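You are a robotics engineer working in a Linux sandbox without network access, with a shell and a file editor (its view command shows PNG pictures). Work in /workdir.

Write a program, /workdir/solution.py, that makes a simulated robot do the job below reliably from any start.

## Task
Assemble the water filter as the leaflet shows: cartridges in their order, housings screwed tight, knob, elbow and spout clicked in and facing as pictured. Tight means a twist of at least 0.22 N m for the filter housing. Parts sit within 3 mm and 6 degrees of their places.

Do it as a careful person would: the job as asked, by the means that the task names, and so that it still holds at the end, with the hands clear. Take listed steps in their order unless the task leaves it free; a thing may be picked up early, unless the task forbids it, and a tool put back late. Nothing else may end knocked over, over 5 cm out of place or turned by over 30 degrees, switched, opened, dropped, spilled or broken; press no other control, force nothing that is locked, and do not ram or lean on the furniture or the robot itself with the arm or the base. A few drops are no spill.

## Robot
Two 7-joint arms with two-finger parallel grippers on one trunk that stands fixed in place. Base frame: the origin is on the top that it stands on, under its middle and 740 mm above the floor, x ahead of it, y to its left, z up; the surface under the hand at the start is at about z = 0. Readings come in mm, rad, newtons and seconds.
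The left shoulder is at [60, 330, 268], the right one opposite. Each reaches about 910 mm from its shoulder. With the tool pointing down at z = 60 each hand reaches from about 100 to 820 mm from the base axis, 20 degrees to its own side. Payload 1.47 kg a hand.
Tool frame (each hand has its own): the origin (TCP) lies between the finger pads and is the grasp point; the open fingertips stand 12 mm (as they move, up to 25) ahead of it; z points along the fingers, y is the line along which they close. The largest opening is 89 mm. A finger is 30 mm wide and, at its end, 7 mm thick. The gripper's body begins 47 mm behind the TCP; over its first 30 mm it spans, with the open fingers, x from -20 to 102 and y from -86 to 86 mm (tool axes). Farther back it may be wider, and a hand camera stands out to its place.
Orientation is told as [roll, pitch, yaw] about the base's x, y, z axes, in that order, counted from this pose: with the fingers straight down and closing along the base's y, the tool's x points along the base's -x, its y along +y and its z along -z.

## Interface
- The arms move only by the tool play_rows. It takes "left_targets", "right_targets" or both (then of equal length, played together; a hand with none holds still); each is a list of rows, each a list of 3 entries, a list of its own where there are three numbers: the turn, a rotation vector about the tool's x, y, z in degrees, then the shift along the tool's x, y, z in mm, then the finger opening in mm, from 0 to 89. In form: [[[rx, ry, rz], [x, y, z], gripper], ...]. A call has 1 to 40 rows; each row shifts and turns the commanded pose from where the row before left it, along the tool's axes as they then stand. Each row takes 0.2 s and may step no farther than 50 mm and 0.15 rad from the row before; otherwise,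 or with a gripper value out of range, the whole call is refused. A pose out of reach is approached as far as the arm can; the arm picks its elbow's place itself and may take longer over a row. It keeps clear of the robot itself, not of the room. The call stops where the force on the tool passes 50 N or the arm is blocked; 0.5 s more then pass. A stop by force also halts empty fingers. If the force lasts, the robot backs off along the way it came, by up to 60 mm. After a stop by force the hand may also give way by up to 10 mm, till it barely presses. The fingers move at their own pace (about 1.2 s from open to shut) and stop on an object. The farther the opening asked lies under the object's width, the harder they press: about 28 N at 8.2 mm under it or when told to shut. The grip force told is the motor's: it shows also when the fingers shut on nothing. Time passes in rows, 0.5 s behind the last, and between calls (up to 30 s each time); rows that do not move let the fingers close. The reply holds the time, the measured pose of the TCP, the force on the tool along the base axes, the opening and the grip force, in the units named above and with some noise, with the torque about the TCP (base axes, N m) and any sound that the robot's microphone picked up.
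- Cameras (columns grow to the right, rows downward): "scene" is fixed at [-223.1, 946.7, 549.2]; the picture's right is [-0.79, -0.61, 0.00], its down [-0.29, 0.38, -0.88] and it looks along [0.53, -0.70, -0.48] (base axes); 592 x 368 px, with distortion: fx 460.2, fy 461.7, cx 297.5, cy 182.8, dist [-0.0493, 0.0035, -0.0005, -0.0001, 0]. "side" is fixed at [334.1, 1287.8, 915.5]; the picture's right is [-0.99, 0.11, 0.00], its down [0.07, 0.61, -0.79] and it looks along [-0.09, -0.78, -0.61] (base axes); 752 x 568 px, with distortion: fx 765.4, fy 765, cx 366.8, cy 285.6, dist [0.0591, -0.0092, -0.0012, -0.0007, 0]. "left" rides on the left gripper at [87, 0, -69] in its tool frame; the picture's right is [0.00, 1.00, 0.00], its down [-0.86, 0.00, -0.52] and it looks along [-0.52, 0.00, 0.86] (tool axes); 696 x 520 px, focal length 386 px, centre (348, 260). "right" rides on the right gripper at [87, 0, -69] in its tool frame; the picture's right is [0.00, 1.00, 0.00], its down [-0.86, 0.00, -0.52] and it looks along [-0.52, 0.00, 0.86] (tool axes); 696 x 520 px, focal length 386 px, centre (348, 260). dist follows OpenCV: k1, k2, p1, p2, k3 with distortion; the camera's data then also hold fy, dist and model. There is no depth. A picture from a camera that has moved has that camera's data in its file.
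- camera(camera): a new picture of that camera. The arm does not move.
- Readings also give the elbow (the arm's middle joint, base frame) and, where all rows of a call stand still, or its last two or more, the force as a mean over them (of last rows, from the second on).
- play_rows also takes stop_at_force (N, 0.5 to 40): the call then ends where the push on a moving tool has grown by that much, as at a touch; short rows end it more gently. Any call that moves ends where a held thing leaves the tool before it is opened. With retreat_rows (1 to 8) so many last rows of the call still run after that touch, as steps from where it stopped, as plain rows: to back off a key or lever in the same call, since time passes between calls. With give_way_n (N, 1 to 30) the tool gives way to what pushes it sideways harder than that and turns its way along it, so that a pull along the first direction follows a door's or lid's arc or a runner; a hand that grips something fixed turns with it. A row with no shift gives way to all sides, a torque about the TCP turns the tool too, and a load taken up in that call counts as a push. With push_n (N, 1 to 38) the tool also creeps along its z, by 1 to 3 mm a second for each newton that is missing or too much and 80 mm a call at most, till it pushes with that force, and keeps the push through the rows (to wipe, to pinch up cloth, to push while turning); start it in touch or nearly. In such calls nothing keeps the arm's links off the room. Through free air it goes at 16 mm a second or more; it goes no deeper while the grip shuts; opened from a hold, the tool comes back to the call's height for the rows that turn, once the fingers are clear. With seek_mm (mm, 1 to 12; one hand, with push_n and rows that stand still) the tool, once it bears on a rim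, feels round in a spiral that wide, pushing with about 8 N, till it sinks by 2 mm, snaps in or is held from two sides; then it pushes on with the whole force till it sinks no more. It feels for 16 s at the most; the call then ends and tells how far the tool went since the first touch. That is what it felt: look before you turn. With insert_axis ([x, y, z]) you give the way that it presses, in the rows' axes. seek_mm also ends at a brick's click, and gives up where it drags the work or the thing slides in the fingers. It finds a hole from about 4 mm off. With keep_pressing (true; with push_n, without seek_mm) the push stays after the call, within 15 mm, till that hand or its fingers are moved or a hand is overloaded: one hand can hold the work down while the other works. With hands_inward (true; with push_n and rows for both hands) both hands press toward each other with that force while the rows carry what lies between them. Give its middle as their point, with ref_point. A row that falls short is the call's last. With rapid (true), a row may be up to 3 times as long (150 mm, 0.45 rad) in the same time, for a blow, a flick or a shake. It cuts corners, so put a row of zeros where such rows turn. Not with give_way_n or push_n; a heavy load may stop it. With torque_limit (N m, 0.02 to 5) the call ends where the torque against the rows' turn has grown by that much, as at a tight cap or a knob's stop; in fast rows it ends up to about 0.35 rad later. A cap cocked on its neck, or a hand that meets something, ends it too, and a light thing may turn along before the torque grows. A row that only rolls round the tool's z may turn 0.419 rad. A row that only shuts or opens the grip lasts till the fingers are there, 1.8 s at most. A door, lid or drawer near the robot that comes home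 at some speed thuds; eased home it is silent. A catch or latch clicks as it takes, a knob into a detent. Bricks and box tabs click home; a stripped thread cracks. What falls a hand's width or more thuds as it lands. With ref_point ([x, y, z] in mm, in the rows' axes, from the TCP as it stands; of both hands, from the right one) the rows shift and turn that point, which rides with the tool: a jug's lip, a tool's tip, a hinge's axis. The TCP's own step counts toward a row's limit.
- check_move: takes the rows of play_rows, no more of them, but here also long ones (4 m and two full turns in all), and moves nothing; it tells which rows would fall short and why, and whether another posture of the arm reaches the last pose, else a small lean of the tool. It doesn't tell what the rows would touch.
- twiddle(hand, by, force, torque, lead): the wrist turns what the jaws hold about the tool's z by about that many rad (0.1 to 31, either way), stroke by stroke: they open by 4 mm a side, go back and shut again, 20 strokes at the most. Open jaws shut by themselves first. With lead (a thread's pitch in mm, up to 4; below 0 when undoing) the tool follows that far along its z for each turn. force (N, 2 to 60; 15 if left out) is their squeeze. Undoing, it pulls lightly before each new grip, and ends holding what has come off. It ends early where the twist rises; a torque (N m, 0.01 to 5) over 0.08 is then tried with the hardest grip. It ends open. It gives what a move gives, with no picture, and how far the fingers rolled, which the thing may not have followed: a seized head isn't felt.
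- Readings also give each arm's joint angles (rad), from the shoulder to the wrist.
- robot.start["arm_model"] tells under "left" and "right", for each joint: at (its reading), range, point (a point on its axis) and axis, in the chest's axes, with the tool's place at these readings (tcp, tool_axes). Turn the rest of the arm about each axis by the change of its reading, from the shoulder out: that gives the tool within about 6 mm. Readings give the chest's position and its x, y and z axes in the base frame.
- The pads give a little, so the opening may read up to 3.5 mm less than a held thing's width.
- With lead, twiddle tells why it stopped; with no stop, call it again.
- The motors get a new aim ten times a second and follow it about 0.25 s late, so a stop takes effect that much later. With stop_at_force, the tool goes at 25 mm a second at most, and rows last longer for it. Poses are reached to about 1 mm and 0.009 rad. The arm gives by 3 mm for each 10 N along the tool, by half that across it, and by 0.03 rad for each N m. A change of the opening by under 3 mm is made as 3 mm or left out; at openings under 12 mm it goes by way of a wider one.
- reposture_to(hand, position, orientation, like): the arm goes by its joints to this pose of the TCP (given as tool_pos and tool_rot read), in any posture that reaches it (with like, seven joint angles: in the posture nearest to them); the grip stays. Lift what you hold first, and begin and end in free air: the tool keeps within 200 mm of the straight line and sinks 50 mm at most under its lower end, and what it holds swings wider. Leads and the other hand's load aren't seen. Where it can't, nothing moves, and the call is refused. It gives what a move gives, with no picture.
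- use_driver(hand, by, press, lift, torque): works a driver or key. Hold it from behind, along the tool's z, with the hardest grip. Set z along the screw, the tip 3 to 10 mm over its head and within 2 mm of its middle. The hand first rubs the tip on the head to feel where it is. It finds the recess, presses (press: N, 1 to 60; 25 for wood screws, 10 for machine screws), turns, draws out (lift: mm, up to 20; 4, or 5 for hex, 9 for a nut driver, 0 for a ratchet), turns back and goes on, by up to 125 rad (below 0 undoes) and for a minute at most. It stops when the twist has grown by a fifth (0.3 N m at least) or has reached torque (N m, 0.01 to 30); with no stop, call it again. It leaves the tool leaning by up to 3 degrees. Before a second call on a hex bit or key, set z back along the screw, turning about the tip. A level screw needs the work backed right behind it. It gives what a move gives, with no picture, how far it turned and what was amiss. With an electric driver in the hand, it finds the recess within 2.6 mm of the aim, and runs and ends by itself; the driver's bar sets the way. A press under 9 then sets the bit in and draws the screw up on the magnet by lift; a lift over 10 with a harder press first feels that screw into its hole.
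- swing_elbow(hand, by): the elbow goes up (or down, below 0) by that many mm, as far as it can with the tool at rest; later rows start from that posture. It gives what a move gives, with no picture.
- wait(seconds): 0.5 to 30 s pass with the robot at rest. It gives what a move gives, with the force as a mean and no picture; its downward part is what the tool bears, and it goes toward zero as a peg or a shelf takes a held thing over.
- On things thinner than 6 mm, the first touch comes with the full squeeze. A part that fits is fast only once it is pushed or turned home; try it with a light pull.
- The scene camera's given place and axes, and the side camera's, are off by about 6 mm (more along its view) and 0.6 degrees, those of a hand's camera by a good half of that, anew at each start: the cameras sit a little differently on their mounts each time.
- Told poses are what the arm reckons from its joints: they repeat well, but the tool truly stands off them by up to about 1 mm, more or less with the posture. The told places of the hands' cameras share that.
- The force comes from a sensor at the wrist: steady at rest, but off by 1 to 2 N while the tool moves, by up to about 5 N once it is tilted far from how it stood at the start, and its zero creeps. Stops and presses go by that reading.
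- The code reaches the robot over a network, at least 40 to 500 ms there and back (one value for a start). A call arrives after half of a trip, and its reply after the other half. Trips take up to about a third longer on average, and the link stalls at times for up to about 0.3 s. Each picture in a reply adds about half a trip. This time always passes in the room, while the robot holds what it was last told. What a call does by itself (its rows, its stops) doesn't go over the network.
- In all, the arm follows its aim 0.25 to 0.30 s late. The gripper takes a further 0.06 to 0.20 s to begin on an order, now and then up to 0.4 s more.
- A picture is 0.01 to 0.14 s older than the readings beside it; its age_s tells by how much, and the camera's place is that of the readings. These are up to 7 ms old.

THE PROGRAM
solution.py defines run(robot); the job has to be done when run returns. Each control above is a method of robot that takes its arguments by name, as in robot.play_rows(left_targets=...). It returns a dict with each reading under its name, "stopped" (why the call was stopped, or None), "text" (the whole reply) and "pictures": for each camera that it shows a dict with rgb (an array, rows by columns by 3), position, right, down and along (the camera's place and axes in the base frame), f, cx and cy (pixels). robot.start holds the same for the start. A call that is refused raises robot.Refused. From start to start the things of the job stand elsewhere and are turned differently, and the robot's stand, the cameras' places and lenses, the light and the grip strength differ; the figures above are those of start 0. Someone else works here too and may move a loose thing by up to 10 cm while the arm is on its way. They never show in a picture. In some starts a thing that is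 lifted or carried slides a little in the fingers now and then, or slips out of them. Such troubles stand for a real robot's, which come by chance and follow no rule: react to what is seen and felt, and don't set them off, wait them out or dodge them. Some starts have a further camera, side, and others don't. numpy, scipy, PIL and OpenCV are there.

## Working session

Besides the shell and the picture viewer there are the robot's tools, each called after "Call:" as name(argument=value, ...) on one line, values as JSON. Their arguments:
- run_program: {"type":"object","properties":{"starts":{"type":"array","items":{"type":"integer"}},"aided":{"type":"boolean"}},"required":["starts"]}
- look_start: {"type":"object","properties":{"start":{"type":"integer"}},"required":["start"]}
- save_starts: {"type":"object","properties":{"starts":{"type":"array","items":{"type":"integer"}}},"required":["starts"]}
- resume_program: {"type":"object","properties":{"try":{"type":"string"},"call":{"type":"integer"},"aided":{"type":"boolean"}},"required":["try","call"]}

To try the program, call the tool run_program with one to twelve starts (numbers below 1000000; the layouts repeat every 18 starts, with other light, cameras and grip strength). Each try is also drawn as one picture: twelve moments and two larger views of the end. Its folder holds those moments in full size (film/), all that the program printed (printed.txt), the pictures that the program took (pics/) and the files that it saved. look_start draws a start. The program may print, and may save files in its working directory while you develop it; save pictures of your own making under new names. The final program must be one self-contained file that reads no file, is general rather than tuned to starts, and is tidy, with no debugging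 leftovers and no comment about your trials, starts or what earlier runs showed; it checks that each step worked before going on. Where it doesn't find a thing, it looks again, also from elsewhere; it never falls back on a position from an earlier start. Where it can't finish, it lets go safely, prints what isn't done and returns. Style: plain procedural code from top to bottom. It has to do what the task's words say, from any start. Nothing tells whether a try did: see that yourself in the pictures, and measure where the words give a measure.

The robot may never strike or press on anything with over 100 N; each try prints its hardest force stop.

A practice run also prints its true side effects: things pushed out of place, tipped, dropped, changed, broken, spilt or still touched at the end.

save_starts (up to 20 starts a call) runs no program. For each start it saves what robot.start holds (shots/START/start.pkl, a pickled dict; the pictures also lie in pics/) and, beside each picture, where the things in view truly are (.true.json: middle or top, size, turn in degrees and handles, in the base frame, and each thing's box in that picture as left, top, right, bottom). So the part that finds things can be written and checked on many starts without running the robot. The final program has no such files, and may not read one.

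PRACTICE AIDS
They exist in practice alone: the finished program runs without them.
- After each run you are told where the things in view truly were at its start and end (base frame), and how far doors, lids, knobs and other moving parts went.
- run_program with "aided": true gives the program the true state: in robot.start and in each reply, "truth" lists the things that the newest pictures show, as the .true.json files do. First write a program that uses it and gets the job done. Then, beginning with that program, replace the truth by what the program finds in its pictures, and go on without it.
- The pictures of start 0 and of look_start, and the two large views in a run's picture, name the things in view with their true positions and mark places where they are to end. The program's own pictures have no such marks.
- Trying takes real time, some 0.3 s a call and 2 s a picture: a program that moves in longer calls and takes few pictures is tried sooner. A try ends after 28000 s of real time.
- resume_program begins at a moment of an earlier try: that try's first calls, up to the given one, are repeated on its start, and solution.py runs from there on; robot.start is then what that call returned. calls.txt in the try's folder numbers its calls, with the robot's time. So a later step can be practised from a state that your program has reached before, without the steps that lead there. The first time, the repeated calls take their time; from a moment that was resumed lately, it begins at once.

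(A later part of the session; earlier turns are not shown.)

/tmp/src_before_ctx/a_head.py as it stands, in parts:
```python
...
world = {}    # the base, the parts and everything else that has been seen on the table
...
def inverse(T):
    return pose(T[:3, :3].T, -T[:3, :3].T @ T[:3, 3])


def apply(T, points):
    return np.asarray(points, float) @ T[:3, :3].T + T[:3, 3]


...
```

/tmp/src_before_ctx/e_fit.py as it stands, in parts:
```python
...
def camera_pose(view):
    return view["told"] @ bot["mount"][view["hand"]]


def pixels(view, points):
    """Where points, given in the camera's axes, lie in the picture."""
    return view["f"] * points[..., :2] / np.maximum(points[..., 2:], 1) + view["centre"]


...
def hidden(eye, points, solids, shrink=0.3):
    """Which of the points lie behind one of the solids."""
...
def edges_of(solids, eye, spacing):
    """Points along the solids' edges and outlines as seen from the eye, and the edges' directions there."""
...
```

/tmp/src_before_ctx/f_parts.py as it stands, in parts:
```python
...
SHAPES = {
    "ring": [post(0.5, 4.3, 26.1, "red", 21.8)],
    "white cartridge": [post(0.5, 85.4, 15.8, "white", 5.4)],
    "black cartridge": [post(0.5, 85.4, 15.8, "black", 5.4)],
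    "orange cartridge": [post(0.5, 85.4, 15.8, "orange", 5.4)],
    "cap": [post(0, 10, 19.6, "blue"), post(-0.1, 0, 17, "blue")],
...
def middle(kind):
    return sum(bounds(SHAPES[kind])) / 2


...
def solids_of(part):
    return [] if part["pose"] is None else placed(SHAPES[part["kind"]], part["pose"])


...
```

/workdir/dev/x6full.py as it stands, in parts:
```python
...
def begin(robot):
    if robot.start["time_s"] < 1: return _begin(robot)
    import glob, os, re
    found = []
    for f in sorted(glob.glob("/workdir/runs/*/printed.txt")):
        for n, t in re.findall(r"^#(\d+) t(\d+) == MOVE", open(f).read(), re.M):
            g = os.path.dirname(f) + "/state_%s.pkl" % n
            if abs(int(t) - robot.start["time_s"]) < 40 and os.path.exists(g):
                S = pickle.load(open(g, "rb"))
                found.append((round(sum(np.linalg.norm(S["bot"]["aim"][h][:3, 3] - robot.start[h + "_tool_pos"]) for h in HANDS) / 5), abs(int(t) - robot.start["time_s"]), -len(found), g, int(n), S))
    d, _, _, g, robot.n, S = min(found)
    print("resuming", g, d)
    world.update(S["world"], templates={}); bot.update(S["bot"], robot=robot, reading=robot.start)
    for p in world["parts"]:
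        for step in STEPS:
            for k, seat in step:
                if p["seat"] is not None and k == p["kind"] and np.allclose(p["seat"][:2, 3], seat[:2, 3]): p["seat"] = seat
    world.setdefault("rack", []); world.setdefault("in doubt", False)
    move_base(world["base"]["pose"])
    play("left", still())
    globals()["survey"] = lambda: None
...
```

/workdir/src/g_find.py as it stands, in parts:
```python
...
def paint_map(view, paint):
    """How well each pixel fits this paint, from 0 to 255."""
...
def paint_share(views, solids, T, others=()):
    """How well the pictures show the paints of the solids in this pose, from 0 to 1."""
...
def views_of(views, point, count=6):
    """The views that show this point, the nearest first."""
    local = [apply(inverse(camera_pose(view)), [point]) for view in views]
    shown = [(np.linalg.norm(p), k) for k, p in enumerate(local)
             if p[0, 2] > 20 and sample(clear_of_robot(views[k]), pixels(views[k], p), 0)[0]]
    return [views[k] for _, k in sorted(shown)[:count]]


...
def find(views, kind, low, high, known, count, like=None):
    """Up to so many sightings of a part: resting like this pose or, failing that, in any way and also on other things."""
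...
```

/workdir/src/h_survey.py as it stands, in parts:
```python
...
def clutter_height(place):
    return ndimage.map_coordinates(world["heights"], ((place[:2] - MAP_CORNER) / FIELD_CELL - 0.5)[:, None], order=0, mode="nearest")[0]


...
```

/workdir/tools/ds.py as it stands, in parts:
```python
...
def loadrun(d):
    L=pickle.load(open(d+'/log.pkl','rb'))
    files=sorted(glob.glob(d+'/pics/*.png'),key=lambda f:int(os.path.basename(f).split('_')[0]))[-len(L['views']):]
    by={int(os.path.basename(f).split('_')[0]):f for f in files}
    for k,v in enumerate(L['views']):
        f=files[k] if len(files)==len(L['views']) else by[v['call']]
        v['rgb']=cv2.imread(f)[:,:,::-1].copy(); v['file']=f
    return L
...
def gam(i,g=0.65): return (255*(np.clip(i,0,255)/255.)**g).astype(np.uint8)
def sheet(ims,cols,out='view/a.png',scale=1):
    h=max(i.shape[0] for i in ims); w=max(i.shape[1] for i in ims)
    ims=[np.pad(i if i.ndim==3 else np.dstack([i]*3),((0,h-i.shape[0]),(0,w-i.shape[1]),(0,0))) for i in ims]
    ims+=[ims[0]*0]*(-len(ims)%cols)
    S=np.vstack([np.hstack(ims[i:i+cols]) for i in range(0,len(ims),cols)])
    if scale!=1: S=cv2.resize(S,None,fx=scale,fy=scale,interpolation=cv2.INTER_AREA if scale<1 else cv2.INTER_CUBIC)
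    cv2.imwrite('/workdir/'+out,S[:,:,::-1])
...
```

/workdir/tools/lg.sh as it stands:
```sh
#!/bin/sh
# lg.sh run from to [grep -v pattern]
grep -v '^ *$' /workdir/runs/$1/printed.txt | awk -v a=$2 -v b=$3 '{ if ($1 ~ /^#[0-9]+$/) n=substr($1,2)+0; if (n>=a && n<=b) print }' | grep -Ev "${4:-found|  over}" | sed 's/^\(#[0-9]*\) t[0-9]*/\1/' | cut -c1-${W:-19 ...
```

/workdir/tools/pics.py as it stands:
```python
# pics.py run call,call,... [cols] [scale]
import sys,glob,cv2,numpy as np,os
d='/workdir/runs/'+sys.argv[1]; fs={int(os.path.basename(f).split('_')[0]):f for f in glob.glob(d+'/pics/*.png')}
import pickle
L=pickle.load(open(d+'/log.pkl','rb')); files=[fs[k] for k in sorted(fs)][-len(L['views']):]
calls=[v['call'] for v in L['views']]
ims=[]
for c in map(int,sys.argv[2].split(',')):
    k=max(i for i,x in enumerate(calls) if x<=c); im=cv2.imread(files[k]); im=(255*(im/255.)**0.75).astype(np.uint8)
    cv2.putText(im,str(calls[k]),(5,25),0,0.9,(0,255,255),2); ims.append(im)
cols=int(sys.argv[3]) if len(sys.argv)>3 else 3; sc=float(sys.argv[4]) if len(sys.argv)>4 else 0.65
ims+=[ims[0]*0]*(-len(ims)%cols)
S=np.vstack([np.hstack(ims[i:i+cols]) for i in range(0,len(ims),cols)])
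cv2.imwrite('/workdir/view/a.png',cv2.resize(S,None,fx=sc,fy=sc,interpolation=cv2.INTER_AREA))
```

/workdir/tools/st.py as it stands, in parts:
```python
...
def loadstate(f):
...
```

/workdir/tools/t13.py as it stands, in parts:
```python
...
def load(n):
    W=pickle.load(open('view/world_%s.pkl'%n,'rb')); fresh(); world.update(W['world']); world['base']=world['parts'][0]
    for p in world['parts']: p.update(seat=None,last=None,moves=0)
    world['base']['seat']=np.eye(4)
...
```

```bash
cd /workdir; for d in runs/037*; do echo "== $d"; grep -v '^ *$' $d/printed.txt | awk '{ if ($1 ~ /^#[0-9]+$/) {n=$1; if ($3=="DROP") printf "\n %s DROP %s:", n, $4; else if ($4=="MOVE" && $0 ~ /table|socket/) printf " [%s %s]", $5, ($0 ~ /table/ ? "T":"S"); else if ($3=="on") printf " TOP %s", $NF} else if ($0 !~ /slipped out/) printf " %s %s |", n, substr($0,1,48) } END {print ""}'; done
```

```text
== runs/037_start109

 #92 DROP ring: #150 the fingers met something on their way to the ri | #173 the ring has moved | #212 the fingers did not close on the ring | #233 the fingers met something on their way to the ri |
 #296 DROP white: [white T]
 #380 DROP black:
 #444 DROP orange:
 #504 DROP cap: [housing T] [housing T] [housing T] [housing T]
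 #876 DROP knob:
 #969 DROP cup: #1003 the fingers did not close on the cup | #1088 no hand can get at the knob | #1088 no hand can get at the knob | #1088 no hand can get at the knob | #1088 no hand can get at the knob | #1088 no hand can get at the knob | #1088 no hand can get at the knob | #1088 no hand can get at the knob | #1088 Not in place: knob, elbow, spout |
== runs/037_start111

 #85 DROP ring: #208 the ring is not home |
 #274 DROP black: [housing T]
 #464 DROP housing: [housing T] [housing T] [housing T] [housing T] [housing T] [elbow S]
 #755 DROP elbow: [elbow S]
 #848 DROP spout: #903 the spout is not where it was | #964 the spout is not where it was | [spout S] #1041 there is no room round the spout | [spout S] #1045 there is no room round the spout | [spout S] #1090 the fingers met something on their way to the sp | [spout S] #1113 the fingers met something on their way to the sp | #1138 no hand can get at the spout | #1138 no hand can get at the spout | #1138 Not in place: spout |
== runs/037_start112

 #84 DROP ring:
 #231 DROP black: [black T] [black T]
 #339 DROP orange:
 #408 DROP cap: [housing T]
 #556 DROP housing: [housing T] [housing T] [housing T] [housing T]
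 #809 DROP knob:
 #877 DROP cup: #908 the right hand was stopped: stopped in row 6 (ri | [elbow S]
 #975 DROP elbow: [elbow T] [elbow S] [spout S]
 #1083 DROP spout: #1148 no hand can get at the spout | #1148 no hand can get at the spout | #1148 no hand can get at the spout | #1148 no hand can get at the spout | #1148 no hand can get at the spout | #1148 no hand can get at the spout | #1148 no hand can get at the spout | #1148 no hand can get at the spout | #1148 Not in place: spout |
== runs/037_start114

 #210 DROP black:
 #274 DROP orange: [orange T] [housing T]
 #434 DROP housing: [housing T] [housing T] [housing T] [housing T] [housing T]
 #704 DROP knob: #819 the knob is not where it was | #934 the knob is not where it was |
 #971 DROP cup: [elbow T]
 #1080 DROP elbow: [elbow T] #1121 no hand can get at the knob | #1121 no hand can get at the knob | #1121 no hand can get at the knob | #1121 no hand can get at the knob | #1121 no hand can get at the knob | #1121 Not in place: knob, elbow, spout |
== runs/037_start118

 #183 DROP white:
 #251 DROP black: #287 the black cartridge has slid too far in the fing | [black T] #304 the black cartridge has moved | #308 the fingers met something on their way to the bl |
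 #362 DROP orange: #430 the fingers did not close on the cap |
 #463 DROP cap: [cap T] [cap T] [elbow T] [housing T]
 #654 DROP housing: [housing T] [housing T] [housing T] #811 no hand can get at the housing | #811 no hand can get at the housing | #811 no hand can get at the housing | #811 no hand can get at the housing | #811 no hand can get at the housing | #811 no hand can get at the housing | #811 no hand can get at the housing | #811 no hand can get at the housing | #811 no hand can get at the housing | #811 Not in place: housing, knob, cup, elbow, spout |
== runs/037_start123

 #90 DROP ring: #159 the fingers met something on their way to the ri | #216 the fingers did not close on the ring | #241 the fingers did not close on the ring | #266 the fingers did not close on the ring | #292 the fingers did not close on the ring | #322 the fingers did not close on the ring | #347 the fingers did not close on the ring | #375 the fingers did not close on the ring | #400 the fingers did not close on the ring | #400 Not in place: ring, white cartridge, black cartr |
```

```bash
cd /workdir; cat > tools/tt.py <<'EOF'
# tt.py run name from to: true places of a part in the pictures
import pickle,sys
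L=pickle.load(open('/workdir/runs/%s/log.pkl'%sys.argv[1],'rb')); last=None
for v in L['views']:
    if int(sys.argv[3])<=v['call']<=int(sys.argv[4]):
        s=[(t['centre'],t.get('yaw'),t.get('tilt')) for t in v['truth'] if sys.argv[2] in t['name'] and not(sys.argv[2]=='ring' and abs(t['centre'][2]-34)<1)]
        if s and s!=last: print(v['call'],s); last=s
EOF
W=120 tools/lg.sh 037_start123 130 270 "found|  over|in hand| aim|seated|felt|ring\?"; python tools/tt.py 037_start123 ring 150 270|cut -c1-150; echo; W=120 tools/lg.sh 037_start109 130 260 "found|  over|in hand| aim|seated|felt|ring\?";  python tools/tt.py 037_start109 ring 140 260 | cut -c1-150; python tools/pics.py 037_start123 155,212,237 3 0.6
```

```text
#155 == MOVE ring left seat 3.74 lean 0>0 [448.5 636.3 6.7] -> [307.4 352.5 51.3]
#159 look_again ring 1 0.90 [0.5 -0.3 0.8] 3.66
the fingers met something on their way to the ring
#178 look_again ring 4 0.89 [-0.3 0.6 1.6] 1.75
#178 == MOVE ring left seat 4.49 lean 0>0 [344.5 646.0 13.6] -> [307.4 352.5 51.3]
#181 look_again ring 1 0.96 [0.1 0.7 0.1] 0.16
#185 grip ring 9.40 [-0.2 0.7 -0.4]
#207 == MOVE ring left seat 5.98 lean 0>0 [448.8 636.5 9.1] -> [305.7 270.7 51.4]
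#211 look_again ring 1 0.94 [0.5 -0.2 0.1] 0.25
#216 grip ring 0.00 [0.9 0.3 9.2]
the fingers did not close on the ring
#233 look_again ring 4 0.91 [0.2 0.1 0.0] 0.19
#233 == MOVE ring left seat 7.95 lean 0>0 [449.4 636.4 9.2] -> [305.7 270.7 51.4]
#236 look_again ring 1 0.92 [0.5 0.4 -0.2] 0.42
#241 grip ring 0.00 [0.3 0.6 8.6]
the fingers did not close on the ring
#258 look_again ring 4 0.88 [-0.8 -0.3 0.0] 0.24
#258 == MOVE ring left seat 10.49 lean 0>0 [449.2 636.5 9.1] -> [305.7 270.7 51.4]
#261 look_again ring 1 0.89 [0.2 0.2 0.1] 0.11
#266 grip ring 0.00 [-0.2 1.0 9.4]
the fingers did not close on the ring
152 [([345.0, 646.0, 13.0], 85.0, 0), ([449.0, 636.0, 9.0], 76.0, 15)]
169 [([345.0, 647.0, 13.0], 85.0, 0), ([449.0, 636.0, 9.0], 75.0, 15)]
190 [([307.0, 352.0, 122.0], 143.0, 0), ([449.0, 636.0, 9.0], 75.0, 15)]
193 [([308.0, 353.0, 67.0], 143.0, 1), ([449.0, 636.0, 9.0], 75.0, 15)]
207 [([449.0, 636.0, 9.0], 75.0, 15)]
224 [([450.0, 636.0, 9.0], 74.0, 15)]
249 [([450.0, 636.0, 9.0], 75.0, 15)]

#147 == MOVE ring left seat 3.43 lean 0>0 [416.7 515.4 5.9] -> [322.2 176.6 51.0]
#150 look_again ring 1 0.78 [-2.1 -1.5 1.4] 5.11
the fingers met something on their way to the ring
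#170 look_again ring 4 0.80 [2.2 0.1 4.1] 5.98
#170 == MOVE ring left seat 4.39 lean 0>0 [231.8 531.2 13.5] -> [322.2 176.6 51.0]
#173 look_again ring 1 0.11 [0.5 -0.3 -0.0] 0.06
the ring has moved
#175 == MOVE ring left seat 3.23 lean 0>0 [232.2 525.2 13.5] -> [322.2 176.6 51.0]
#177 look_again ring 1 0.88 [-0.0 0.0 0.0] 0.11
#181 grip ring 9.90 [-0.6 -0.8 -0.5]
#204 == MOVE ring left seat 6.42 lean 0>0 [416.8 514.0 11.3] -> [321.0 95.5 50.9]
#207 look_again ring 1 0.82 [0.1 -0.1 -0.6] 1.52
#212 grip ring 0.00 [0.2 -0.2 8.1]
the fingers did not close on the ring
#230 look_again ring 4 0.84 [0.9 0.4 0.4] 2.10
#230 == MOVE ring left seat 10.52 lean 0>0 [417.8 514.3 11.2] -> [321.0 95.5 50.9]
#233 look_again ring 1 0.88 [-0.6 0.1 -0.6] 1.33
the fingers met something on their way to the ring
#252 look_again ring 4 0.80 [1.0 0.4 0.7] 1.02
#252 == MOVE ring left seat 11.83 lean 0>0 [418.3 514.8 11.2] -> [321.0 95.5 50.9]
#255 look_again ring 1 0.74 [0.2 -0.5 0.3] 0.24
#259 grip ring 9.90 [-0.6 -0.6 -1.9]
147 [([232.0, 526.0, 13.0], 88.0, 0), ([417.0, 514.0, 11.0], 68.0, 20)]
186 [([322.0, 176.0, 122.0], 0.0, 0), ([417.0, 514.0, 11.0], 68.0, 20)]
189 [([323.0, 177.0, 67.0], 0.0, 2), ([417.0, 514.0, 11.0], 68.0, 20)]
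204 [([417.0, 514.0, 11.0], 68.0, 20)]
220 [([418.0, 515.0, 11.0], 68.0, 20)]
```

View /workdir/view/a.png

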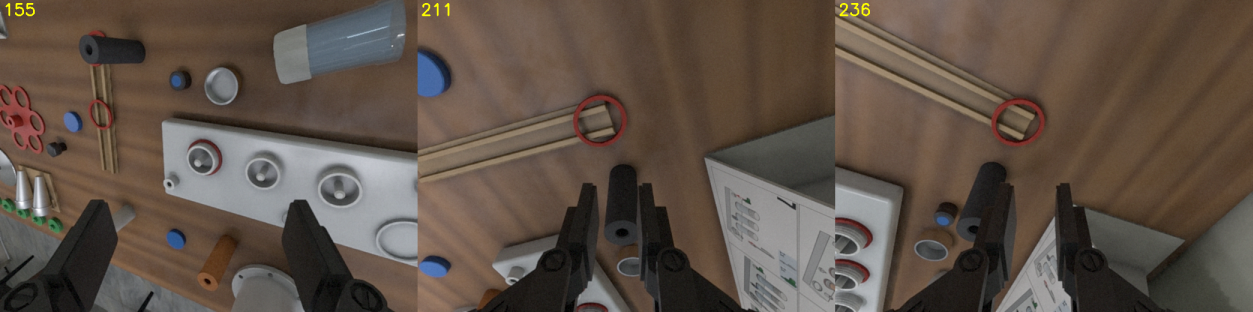

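```bash
cd /workdir; X="found|  over|in hand| aim|seated|felt|ring\?|press|no hand"; W=120 tools/lg.sh 037_start109 870 1090 "$X"; python tools/tt.py 037_start109 knob 860 1090|cut -c1-150; echo; W=120 tools/lg.sh 037_start114 695 1125 "$X";  python tools/tt.py 037_start114 knob 690 1125 | cut -c1-150; python tools/pics.py 037_start109 905,935,1088 3 0.6; cp view/a.png view/b.png; python tools/pics.py 037_start114 735,819,1121 3 0.6; python -c "
import cv2,numpy as np; cv2.imwrite('view/a.png',np.vstack([cv2.imread('view/b.png'),cv2.imread('view/a.png')]))"
```

```text
#871 grip knob 25.50 [-0.5 -0.6 -0.0]
#876 DROP knob
the knob slipped out of the left hand
#954 look_again knob 4 0.16 [0.4 1.2 0.1] 2.49
#954 == MOVE cup right seat 3.40 lean 0>0 [451.2 0.1 10.0] -> [272.7 22.2 32.1]
#960 look_again cup 1 0.91 [1.0 -0.5 0.3] 0.43
#964 grip cup 43.90 [0.5 -0.2 -0.1]
#969 DROP cup
the cup slipped out of the right hand
#996 == MOVE cup left seat 4.03 lean 7>0 [445.0 -14.7 20.4] -> [273.0 22.2 32.1]
#999 look_again cup 1 0.57 [-1.6 -0.5 -0.7] 0.61
#1003 grip cup 33.70 [1.7 -0.6 3.0]
the fingers did not close on the cup
#1022 look_again cup 4 0.22 [-0.8 -2.3 -0.6] 1.17
#1022 == MOVE cup right seat 6.71 lean 1>0 [450.2 -31.3 11.3] -> [273.0 22.2 32.1]
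#1025 look_again cup 1 0.86 [0.6 -0.3 0.0] 0.43
#1029 grip cup 44.50 [0.5 0.2 0.6]
#1088 look_again knob 4 0.38 [-0.5 0.6 1.4] 0.88
Not in place: knob, elbow, spout
#1089 END

#695 look_again knob 1 0.83 [0.2 -0.1 0.0] 0.16
#699 grip knob 25.80 [0.9 0.4 -0.4]
#704 DROP knob
the knob slipped out of the right hand
#819 look_again knob 4 0.35 [-3.0 1.2 0.7] 2.36
the knob is not where it was
#934 look_again knob 4 0.25 [-2.4 2.1 0.1] 0.64
the knob is not where it was
#957 == MOVE cup left seat 5.39 lean 1>0 [100.1 -69.3 10.4] -> [286.9 -131.0 32.2]
#962 look_again cup 1 0.88 [0.5 -0.2 0.1] 0.52
#966 grip cup 44.50 [-0.9 0.3 0.4]
#971 DROP cup
the cup slipped out of the left hand
#996 == MOVE cup left seat 6.99 lean 2>0 [91.6 -78.9 10.8] -> [286.2 -130.1 31.9]
#1001 look_again cup 1 0.88 [0.0 -0.2 -0.0] 0.37
#1005 grip cup 44.50 [0.5 0.1 -0.4]
#1065 look_again knob 4 0.44 [0.9 1.2 1.5] 2.82
#1065 == MOVE elbow right table 6.01 lean 15>15 [182.5 -87.4 8.5] -> [125.6 -139.5 8.4]
#1071 look_again elbow 1 0.71 [-2.3 -1.2 -0.0] 9.09
#1075 grip elbow 34.60 [-0.4 0.2 -0.6]
#1080 DROP elbow
the elbow slipped out of the right hand
#1105 == MOVE elbow left table 5.38 lean 14>15 [165.4 56.2 9.6] -> [84.8 135.2 8.4]
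#1109 look_again elbow 1 0.84 [0.1 0.8 -0.1] 0.38
#1113 grip elbow 34.60 [0.6 -0.1 -0.0]
#1121 put down elbow [0.3 0.7 0.2]
Not in place: knob, elbow, spout
```

View /workdir/view/a.png

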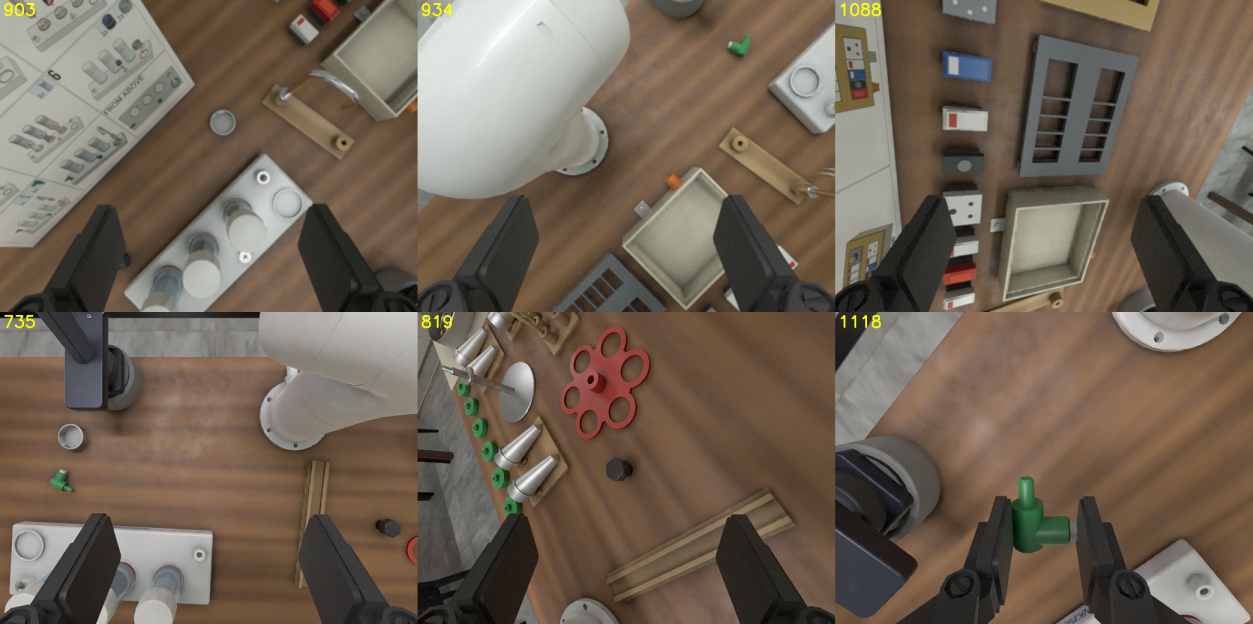

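```bash
cd /workdir; grep -h "MOVE knob" runs/037_start109/printed.txt runs/037_start114/printed.txt runs/037_start112/printed.txt; python - <<'EOF'
import pickle
for r,a,b in (('037_start109',876,925),('037_start114',704,760)):
    L=pickle.load(open('runs/%s/log.pkl'%r,'rb'))
    print([(v['call'],v['told'][:3,3].round().astype(int).tolist()) for v in L['views'] if a<v['call']<b])
EOF
python tools/pics.py 037_start109 895,899,903 3 0.7; cp view/a.png view/b.png; python tools/pics.py 037_start114 724,728,732 3 0.7; python -c "
import cv2,numpy as np; cv2.imwrite('view/a.png',np.vstack([cv2.imread('view/b.png'),cv2.imread('view/a.png')]))"
```

```text
#864 t1689 == MOVE knob left seat 1.93 lean 0>0 [409.0 352.7 10.4] -> [261.1 137.6 39.5]
#692 t1492 == MOVE knob right seat 2.58 lean 0>0 [470.0 -189.2 10.3] -> [279.8 -14.9 39.4]
#795 t1707 == MOVE knob right seat 2.78 lean 0>0 [420.3 -399.9 10.4] -> [229.9 -90.8 39.6]
#834 t1766 == MOVE knob right seat 3.00 lean 0>0 [472.6 -417.9 12.1] -> [229.6 -90.7 39.4]
[(882, [421, 281, 311]), (885, [182, 280, 310]), (888, [182, 39, 310]), (891, [421, 40, 311]), (894, [480, 352, 430]), (897, [360, 432, 430]), (900, [360, 272, 431]), (903, [425, 62, 430]), (906, [162, 0, 430]), (909, [668, 37, 430]), (912, [415, 272, 431]), (915, [161, 318, 430]), (918, [663, 324, 430]), (921, [420, 559, 430]), (924, [135, 573, 431])]
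[(710, [441, 127, 310]), (713, [200, 127, 310]), (716, [201, -114, 310]), (719, [441, -114, 310]), (722, [540, -191, 430]), (725, [419, -110, 430]), (728, [419, -271, 430]), (732, [386, 149, 431]), (735, [157, 176, 431]), (739, [650, 137, 430]), (742, [411, 394, 430]), (745, [169, 402, 431]), (748, [655, 409, 431]), (752, [372, -97, 430]), (755, [188, -164, 430]), (758, [644, -167, 430])]
```

View /workdir/view/a.png

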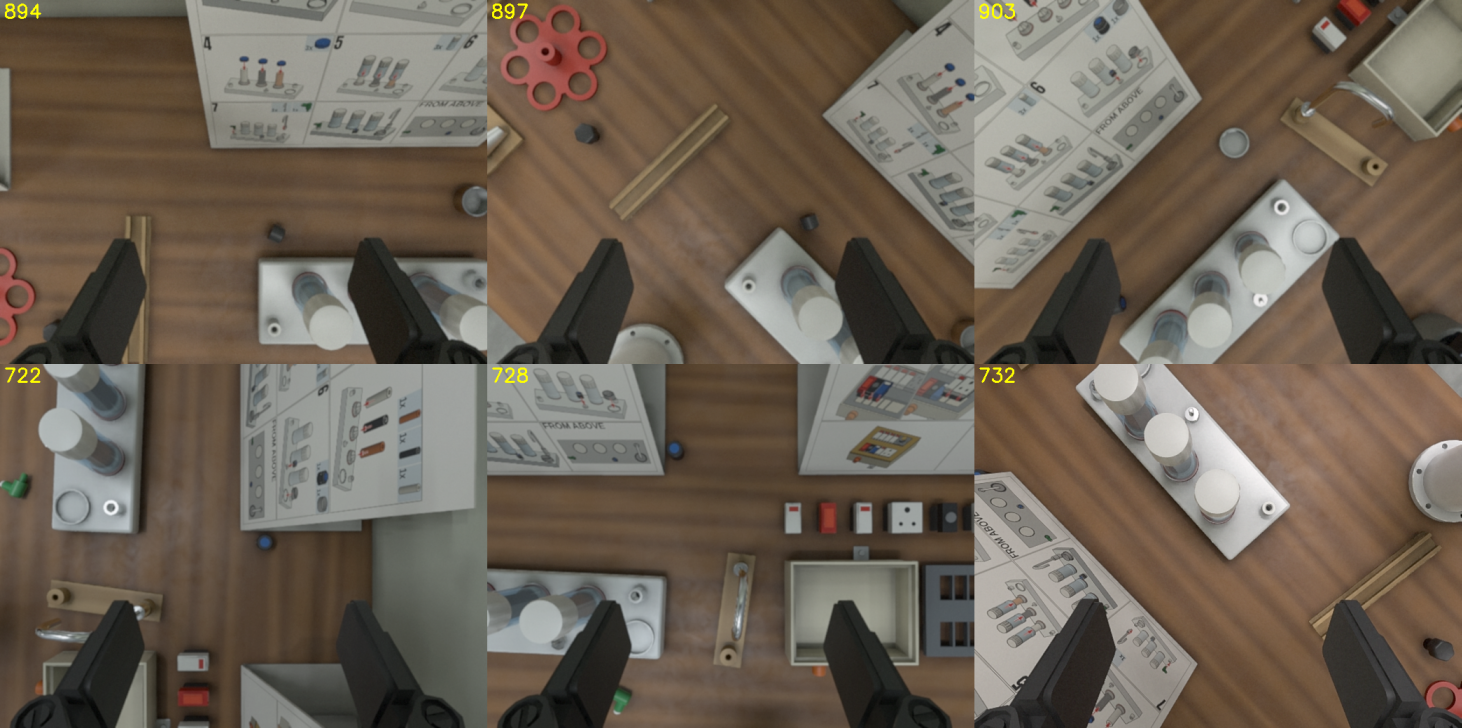

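```bash
cd /workdir; cat tools/st.py | head -40; cat tools/t40.py
```

```text
exec(open('/workdir/tools/ds.py').read())
def note(*a): print(*a)
def loadstate(f):
    S=pickle.load(open(f,'rb')); fresh(); world.update(S['world']); bot.update(S['bot'])
    for p in world['parts']:
        for step in STEPS:
            for k,seat in step:
                if p['seat'] is not None and k==p['kind'] and np.allclose(p['seat'],seat): p['seat']=seat
    world.setdefault('rack',[]); world["takes"]={}; world["daring"]=0
    for p in world["parts"]: p.setdefault("missed",[]); p.setdefault("doubtful",False); p.setdefault("remedies",0)
exec(open('/workdir/tools/st.py').read())
d='/workdir/runs/'+sys.argv[1]; kind=sys.argv[2]; at=np.array(eval(sys.argv[3]),float)
L=loadrun(d); views=[v for v in L['views'] if v['tag']=='survey']
loadstate(sorted(glob.glob(d+'/state_*.pkl'),key=lambda f:int(f.split('_')[-1][:-4]))[0])
base=world['base']['pose']; known=[s for p in world['parts'] if p['kind']!=kind for s in solids_of(p)]
_c=confirm
def confirm(*a,**k):
    r=_c(*a,**k); print('  confirm',apply(r[0],middle(kind)),r[0][2,2].round(1),'sure %.2f seen %.0f views %d paint %.2f'%(r[1],r[2],len(a[0]),paint_share(a[0],SHAPES[kind],r[0]))); return r
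for s,T in find(views,kind,base[:2,3]-[330,520],base[:2,3]+[330,520],known,1,as_laid_out(kind)): print(s,apply(T,middle(kind)))
print('at truth'); confirm(views_of(views,at),kind,pose(None,at-middle(kind)),[3,3,.5,1,1,5])
ims=[]
for v in views:
    p=apply(inverse(camera_pose(v)),[at]); u=pixels(v,p)[0].round().astype(int)
    if p[0,2]>20 and 0<u[0]<696 and 0<u[1]<520:
        im=gam(v['rgb']); im=np.where(clear_of_robot(v)[...,None],im,im//2+np.array([0,40,40],np.uint8)).astype(np.uint8)
        pm=np.dstack([paint_map(v,SHAPES[kind][0][3])]*3)
        ims.append(np.vstack([np.pad(x,((70,70),(70,70),(0,0)))[u[1]:u[1]+140,u[0]:u[0]+140] for x in (im,pm)]))
sheet(ims,8,scale=1.3)
```

```bash
cd /workdir; cat > tools/t52.py <<'EOF'
# t52.py run state kind x y from to: what find() makes of the views between two calls
exec(open('/workdir/tools/st.py').read())
d='/workdir/runs/'+sys.argv[1]; kind=sys.argv[3]; at=np.array([float(sys.argv[4]),float(sys.argv[5]),13])
L=loadrun(d); views=[v for v in L['views'] if int(sys.argv[6])<=v['call']<=int(sys.argv[7])]; old=[v for v in L['views'] if v['tag']=='survey']
loadstate(d+'/state_%s.pkl'%sys.argv[2])
known=[s for p in world['parts'] if p['kind']!=kind or p['seat'] is not None for s in solids_of(p)]
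found=find(views,kind,at[:2]-220,at[:2]+220,known,4)
for s,T in found:
    c=apply(T,middle(kind)); print('%.2f'%s,c.round(),'up %.2f'%T[2,2],'paint %.2f'%paint_share(views_of(views,c),SHAPES[kind],T),'before %.2f'%paint_share(views_of(old,c),SHAPES[kind],T),'clutter',clutter_height(c))
if found:
    T=min(found,key=lambda f:np.linalg.norm(apply(f[1],middle(kind))-at))[1]
    if np.linalg.norm((apply(T,middle(kind))-at)[:2])<40: at=apply(T,middle(kind))
    else: T=None
else: T=None
ims=[]; R=int(sys.argv[8]) if len(sys.argv)>8 else 30
for v in views:
    p=apply(inverse(camera_pose(v)),[at]); u=pixels(v,p)[0].round().astype(int)
    if p[0,2]>20 and 0<u[0]<696 and 0<u[1]<520:
        k=200/(2*R); crop=lambda x: cv2.resize(np.pad(x,((R,R),(R,R),(0,0)))[u[1]:u[1]+2*R,u[0]:u[0]+2*R],(200,200),interpolation=cv2.INTER_CUBIC)
        im=crop(gam(v['rgb'])); pm=crop(np.dstack([paint_map(v,SHAPES[kind][-1 if kind=='spout' else 0][3])]*3))
        if T is not None:
            C=inverse(camera_pose(v))@T; eye=inverse(C)[:3,3]; pts,_=edges_of(SHAPES[kind],eye,2); pts=pts[~hidden(eye,pts,SHAPES[kind])]
            for q in (pixels(v,apply(C,pts))-u+R+.5)*k: cv2.circle(pm,tuple(q.astype(int)),1,(255,0,0),-1); cv2.circle(im,tuple(q.astype(int)),0,(0,255,0),-1)
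        ims.append(np.vstack([im,pm]))
sheet(ims[:7],7,scale=1)
EOF
python tools/t52.py 037_start114 692 knob 570 -190 705 730; python tools/t52.py 037_start109 864 knob 400 325 880 901
```

```text
0.42 [ 574. -184.   11.] up 1.00 paint 0.57 before 0.20 clutter 0.0
0.39 [ 406. -398.   23.] up 0.02 paint 0.80 before 0.59 clutter 40.0
0.44 [403. 306.  11.] up -1.00 paint 0.72 before 0.03 clutter 0.0
```

View /workdir/view/a.png

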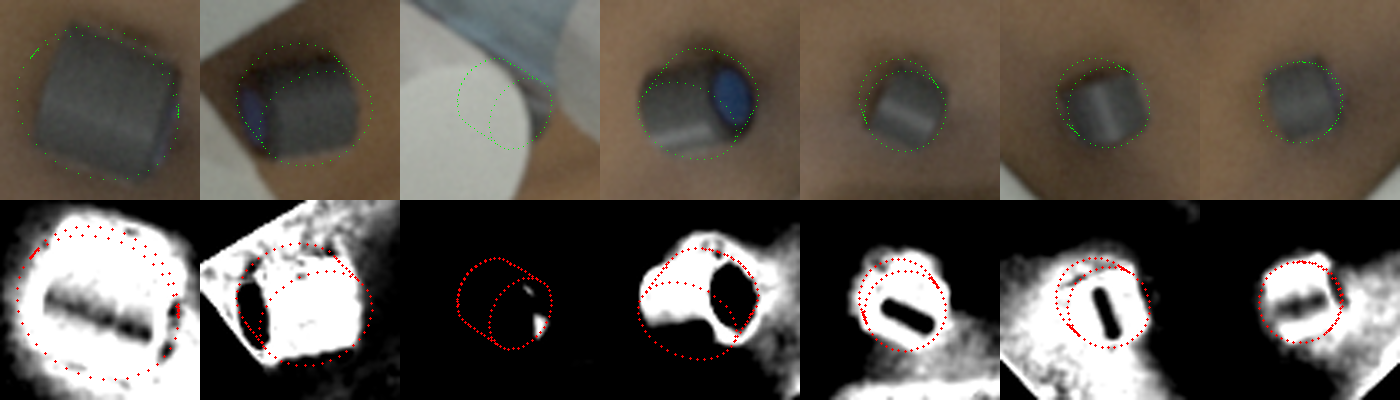

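```bash
cd /workdir; X="found|  over|in hand| aim|seated|felt|ring\?|press|no hand|twiddle"; W=130 tools/lg.sh 037_start111 845 1140 "$X"; python tools/tt.py 037_start111 spout 850 1140|cut -c1-150; echo; W=130 tools/lg.sh 037_start112 1070 1150 "$X";  python tools/tt.py 037_start112 spout 1080 1150 | cut -c1-150; echo;  W=130 tools/lg.sh 037_start118 735 815 "$X|look_again housing 1|grip"; python tools/pics.py 037_start111 903,1041,1113 3 0.7; cp view/a.png view/b.png; python tools/pics.py 037_start112 1140,1148 2 0.7;cp view/a.png view/c.png; python tools/pics.py 037_start118 808 1 0.7; python -c "
import cv2,numpy as np; cv2.imwrite('view/a.png',np.vstack([cv2.imread('view/b.png')[:,:1460],np.hstack([cv2.imread('view/c.png'),cv2.imread('view/a.png')])[:,:1460]]))"
```

```text
#848 DROP spout
the spout slipped out of the right hand
#903 look_again spout 4 0.16 [-1.3 -0.1 -1.7] 1.42
the spout is not where it was
#964 look_again spout 4 0.31 [-0.3 -0.7 -0.1] 1.12
the spout is not where it was
#1038 look_again spout 4 0.50 [-0.0 -0.3 0.4] 1.32
#1038 == MOVE spout right socket 11.98 lean 11>75 [339.8 -296.8 21.6] -> [335.2 -90.9 35.2]
#1041 look_again spout 1 0.52 [0.1 -0.8 -0.9] 1.24
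there is no room round the spout
#1043 == MOVE spout right socket 17.91 lean 22>60 [339.9 -297.6 20.7] -> [335.2 -90.9 35.2]
#1045 look_again spout 1 0.50 [-1.2 0.4 -0.1] 1.87
there is no room round the spout
#1087 look_again spout 4 0.46 [1.4 -0.2 1.9] 3.41
#1087 == MOVE spout right socket 18.34 lean 24>60 [340.0 -297.4 22.5] -> [335.2 -90.9 35.2]
#1090 look_again spout 1 0.60 [-1.0 0.1 -0.5] 3.54
the fingers met something on their way to the spout
#1110 look_again spout 4 0.51 [0.6 0.7 0.1] 1.23
#1110 == MOVE spout right socket 13.34 lean 22>60 [339.6 -296.5 22.0] -> [335.2 -90.9 35.2]
#1113 look_again spout 1 0.59 [0.0 -1.1 0.7] 1.64
the fingers met something on their way to the spout
#1138 look_again spout 4 0.47 [0.1 -0.2 -0.7] 0.62
Not in place: spout
#1139 END
852 [([343.0, -301.0, 16.0], 109.0, 73)]
1101 [([343.0, -302.0, 16.0], 108.0, 73)]

#1070 == MOVE spout right socket 6.44 lean 30>30 [287.5 -451.5 87.5] -> [299.8 -210.4 34.8]
#1074 look_again spout 1 0.51 [0.9 -0.2 0.0] 0.61
#1078 grip spout 9.90 [-0.4 -0.5 0.7]
#1083 DROP spout
the spout slipped out of the right hand
#1148 look_again spout 4 0.56 [-0.2 0.2 1.8] 1.92
Not in place: spout
1087 [([255.0, -421.0, 21.0], -93.0, 90)]

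#743 put down housing [1.0 -1.0 -1.4]
#747 == MOVE housing right table 5.65 lean 30>60 [612.1 -82.0 24.8] -> [491.2 -20.9 0.0]
#764 put down housing [-0.4 0.1 -0.6]
#768 == MOVE housing right seat 2.66 lean 0>0 [490.7 -21.0 49.4] -> [332.9 186.5 45.8]
#811 look_again housing 4 0.60 [0.3 0.6 -0.7] 0.42
Not in place: housing, knob, cup, elbow, spout
#812 END
```

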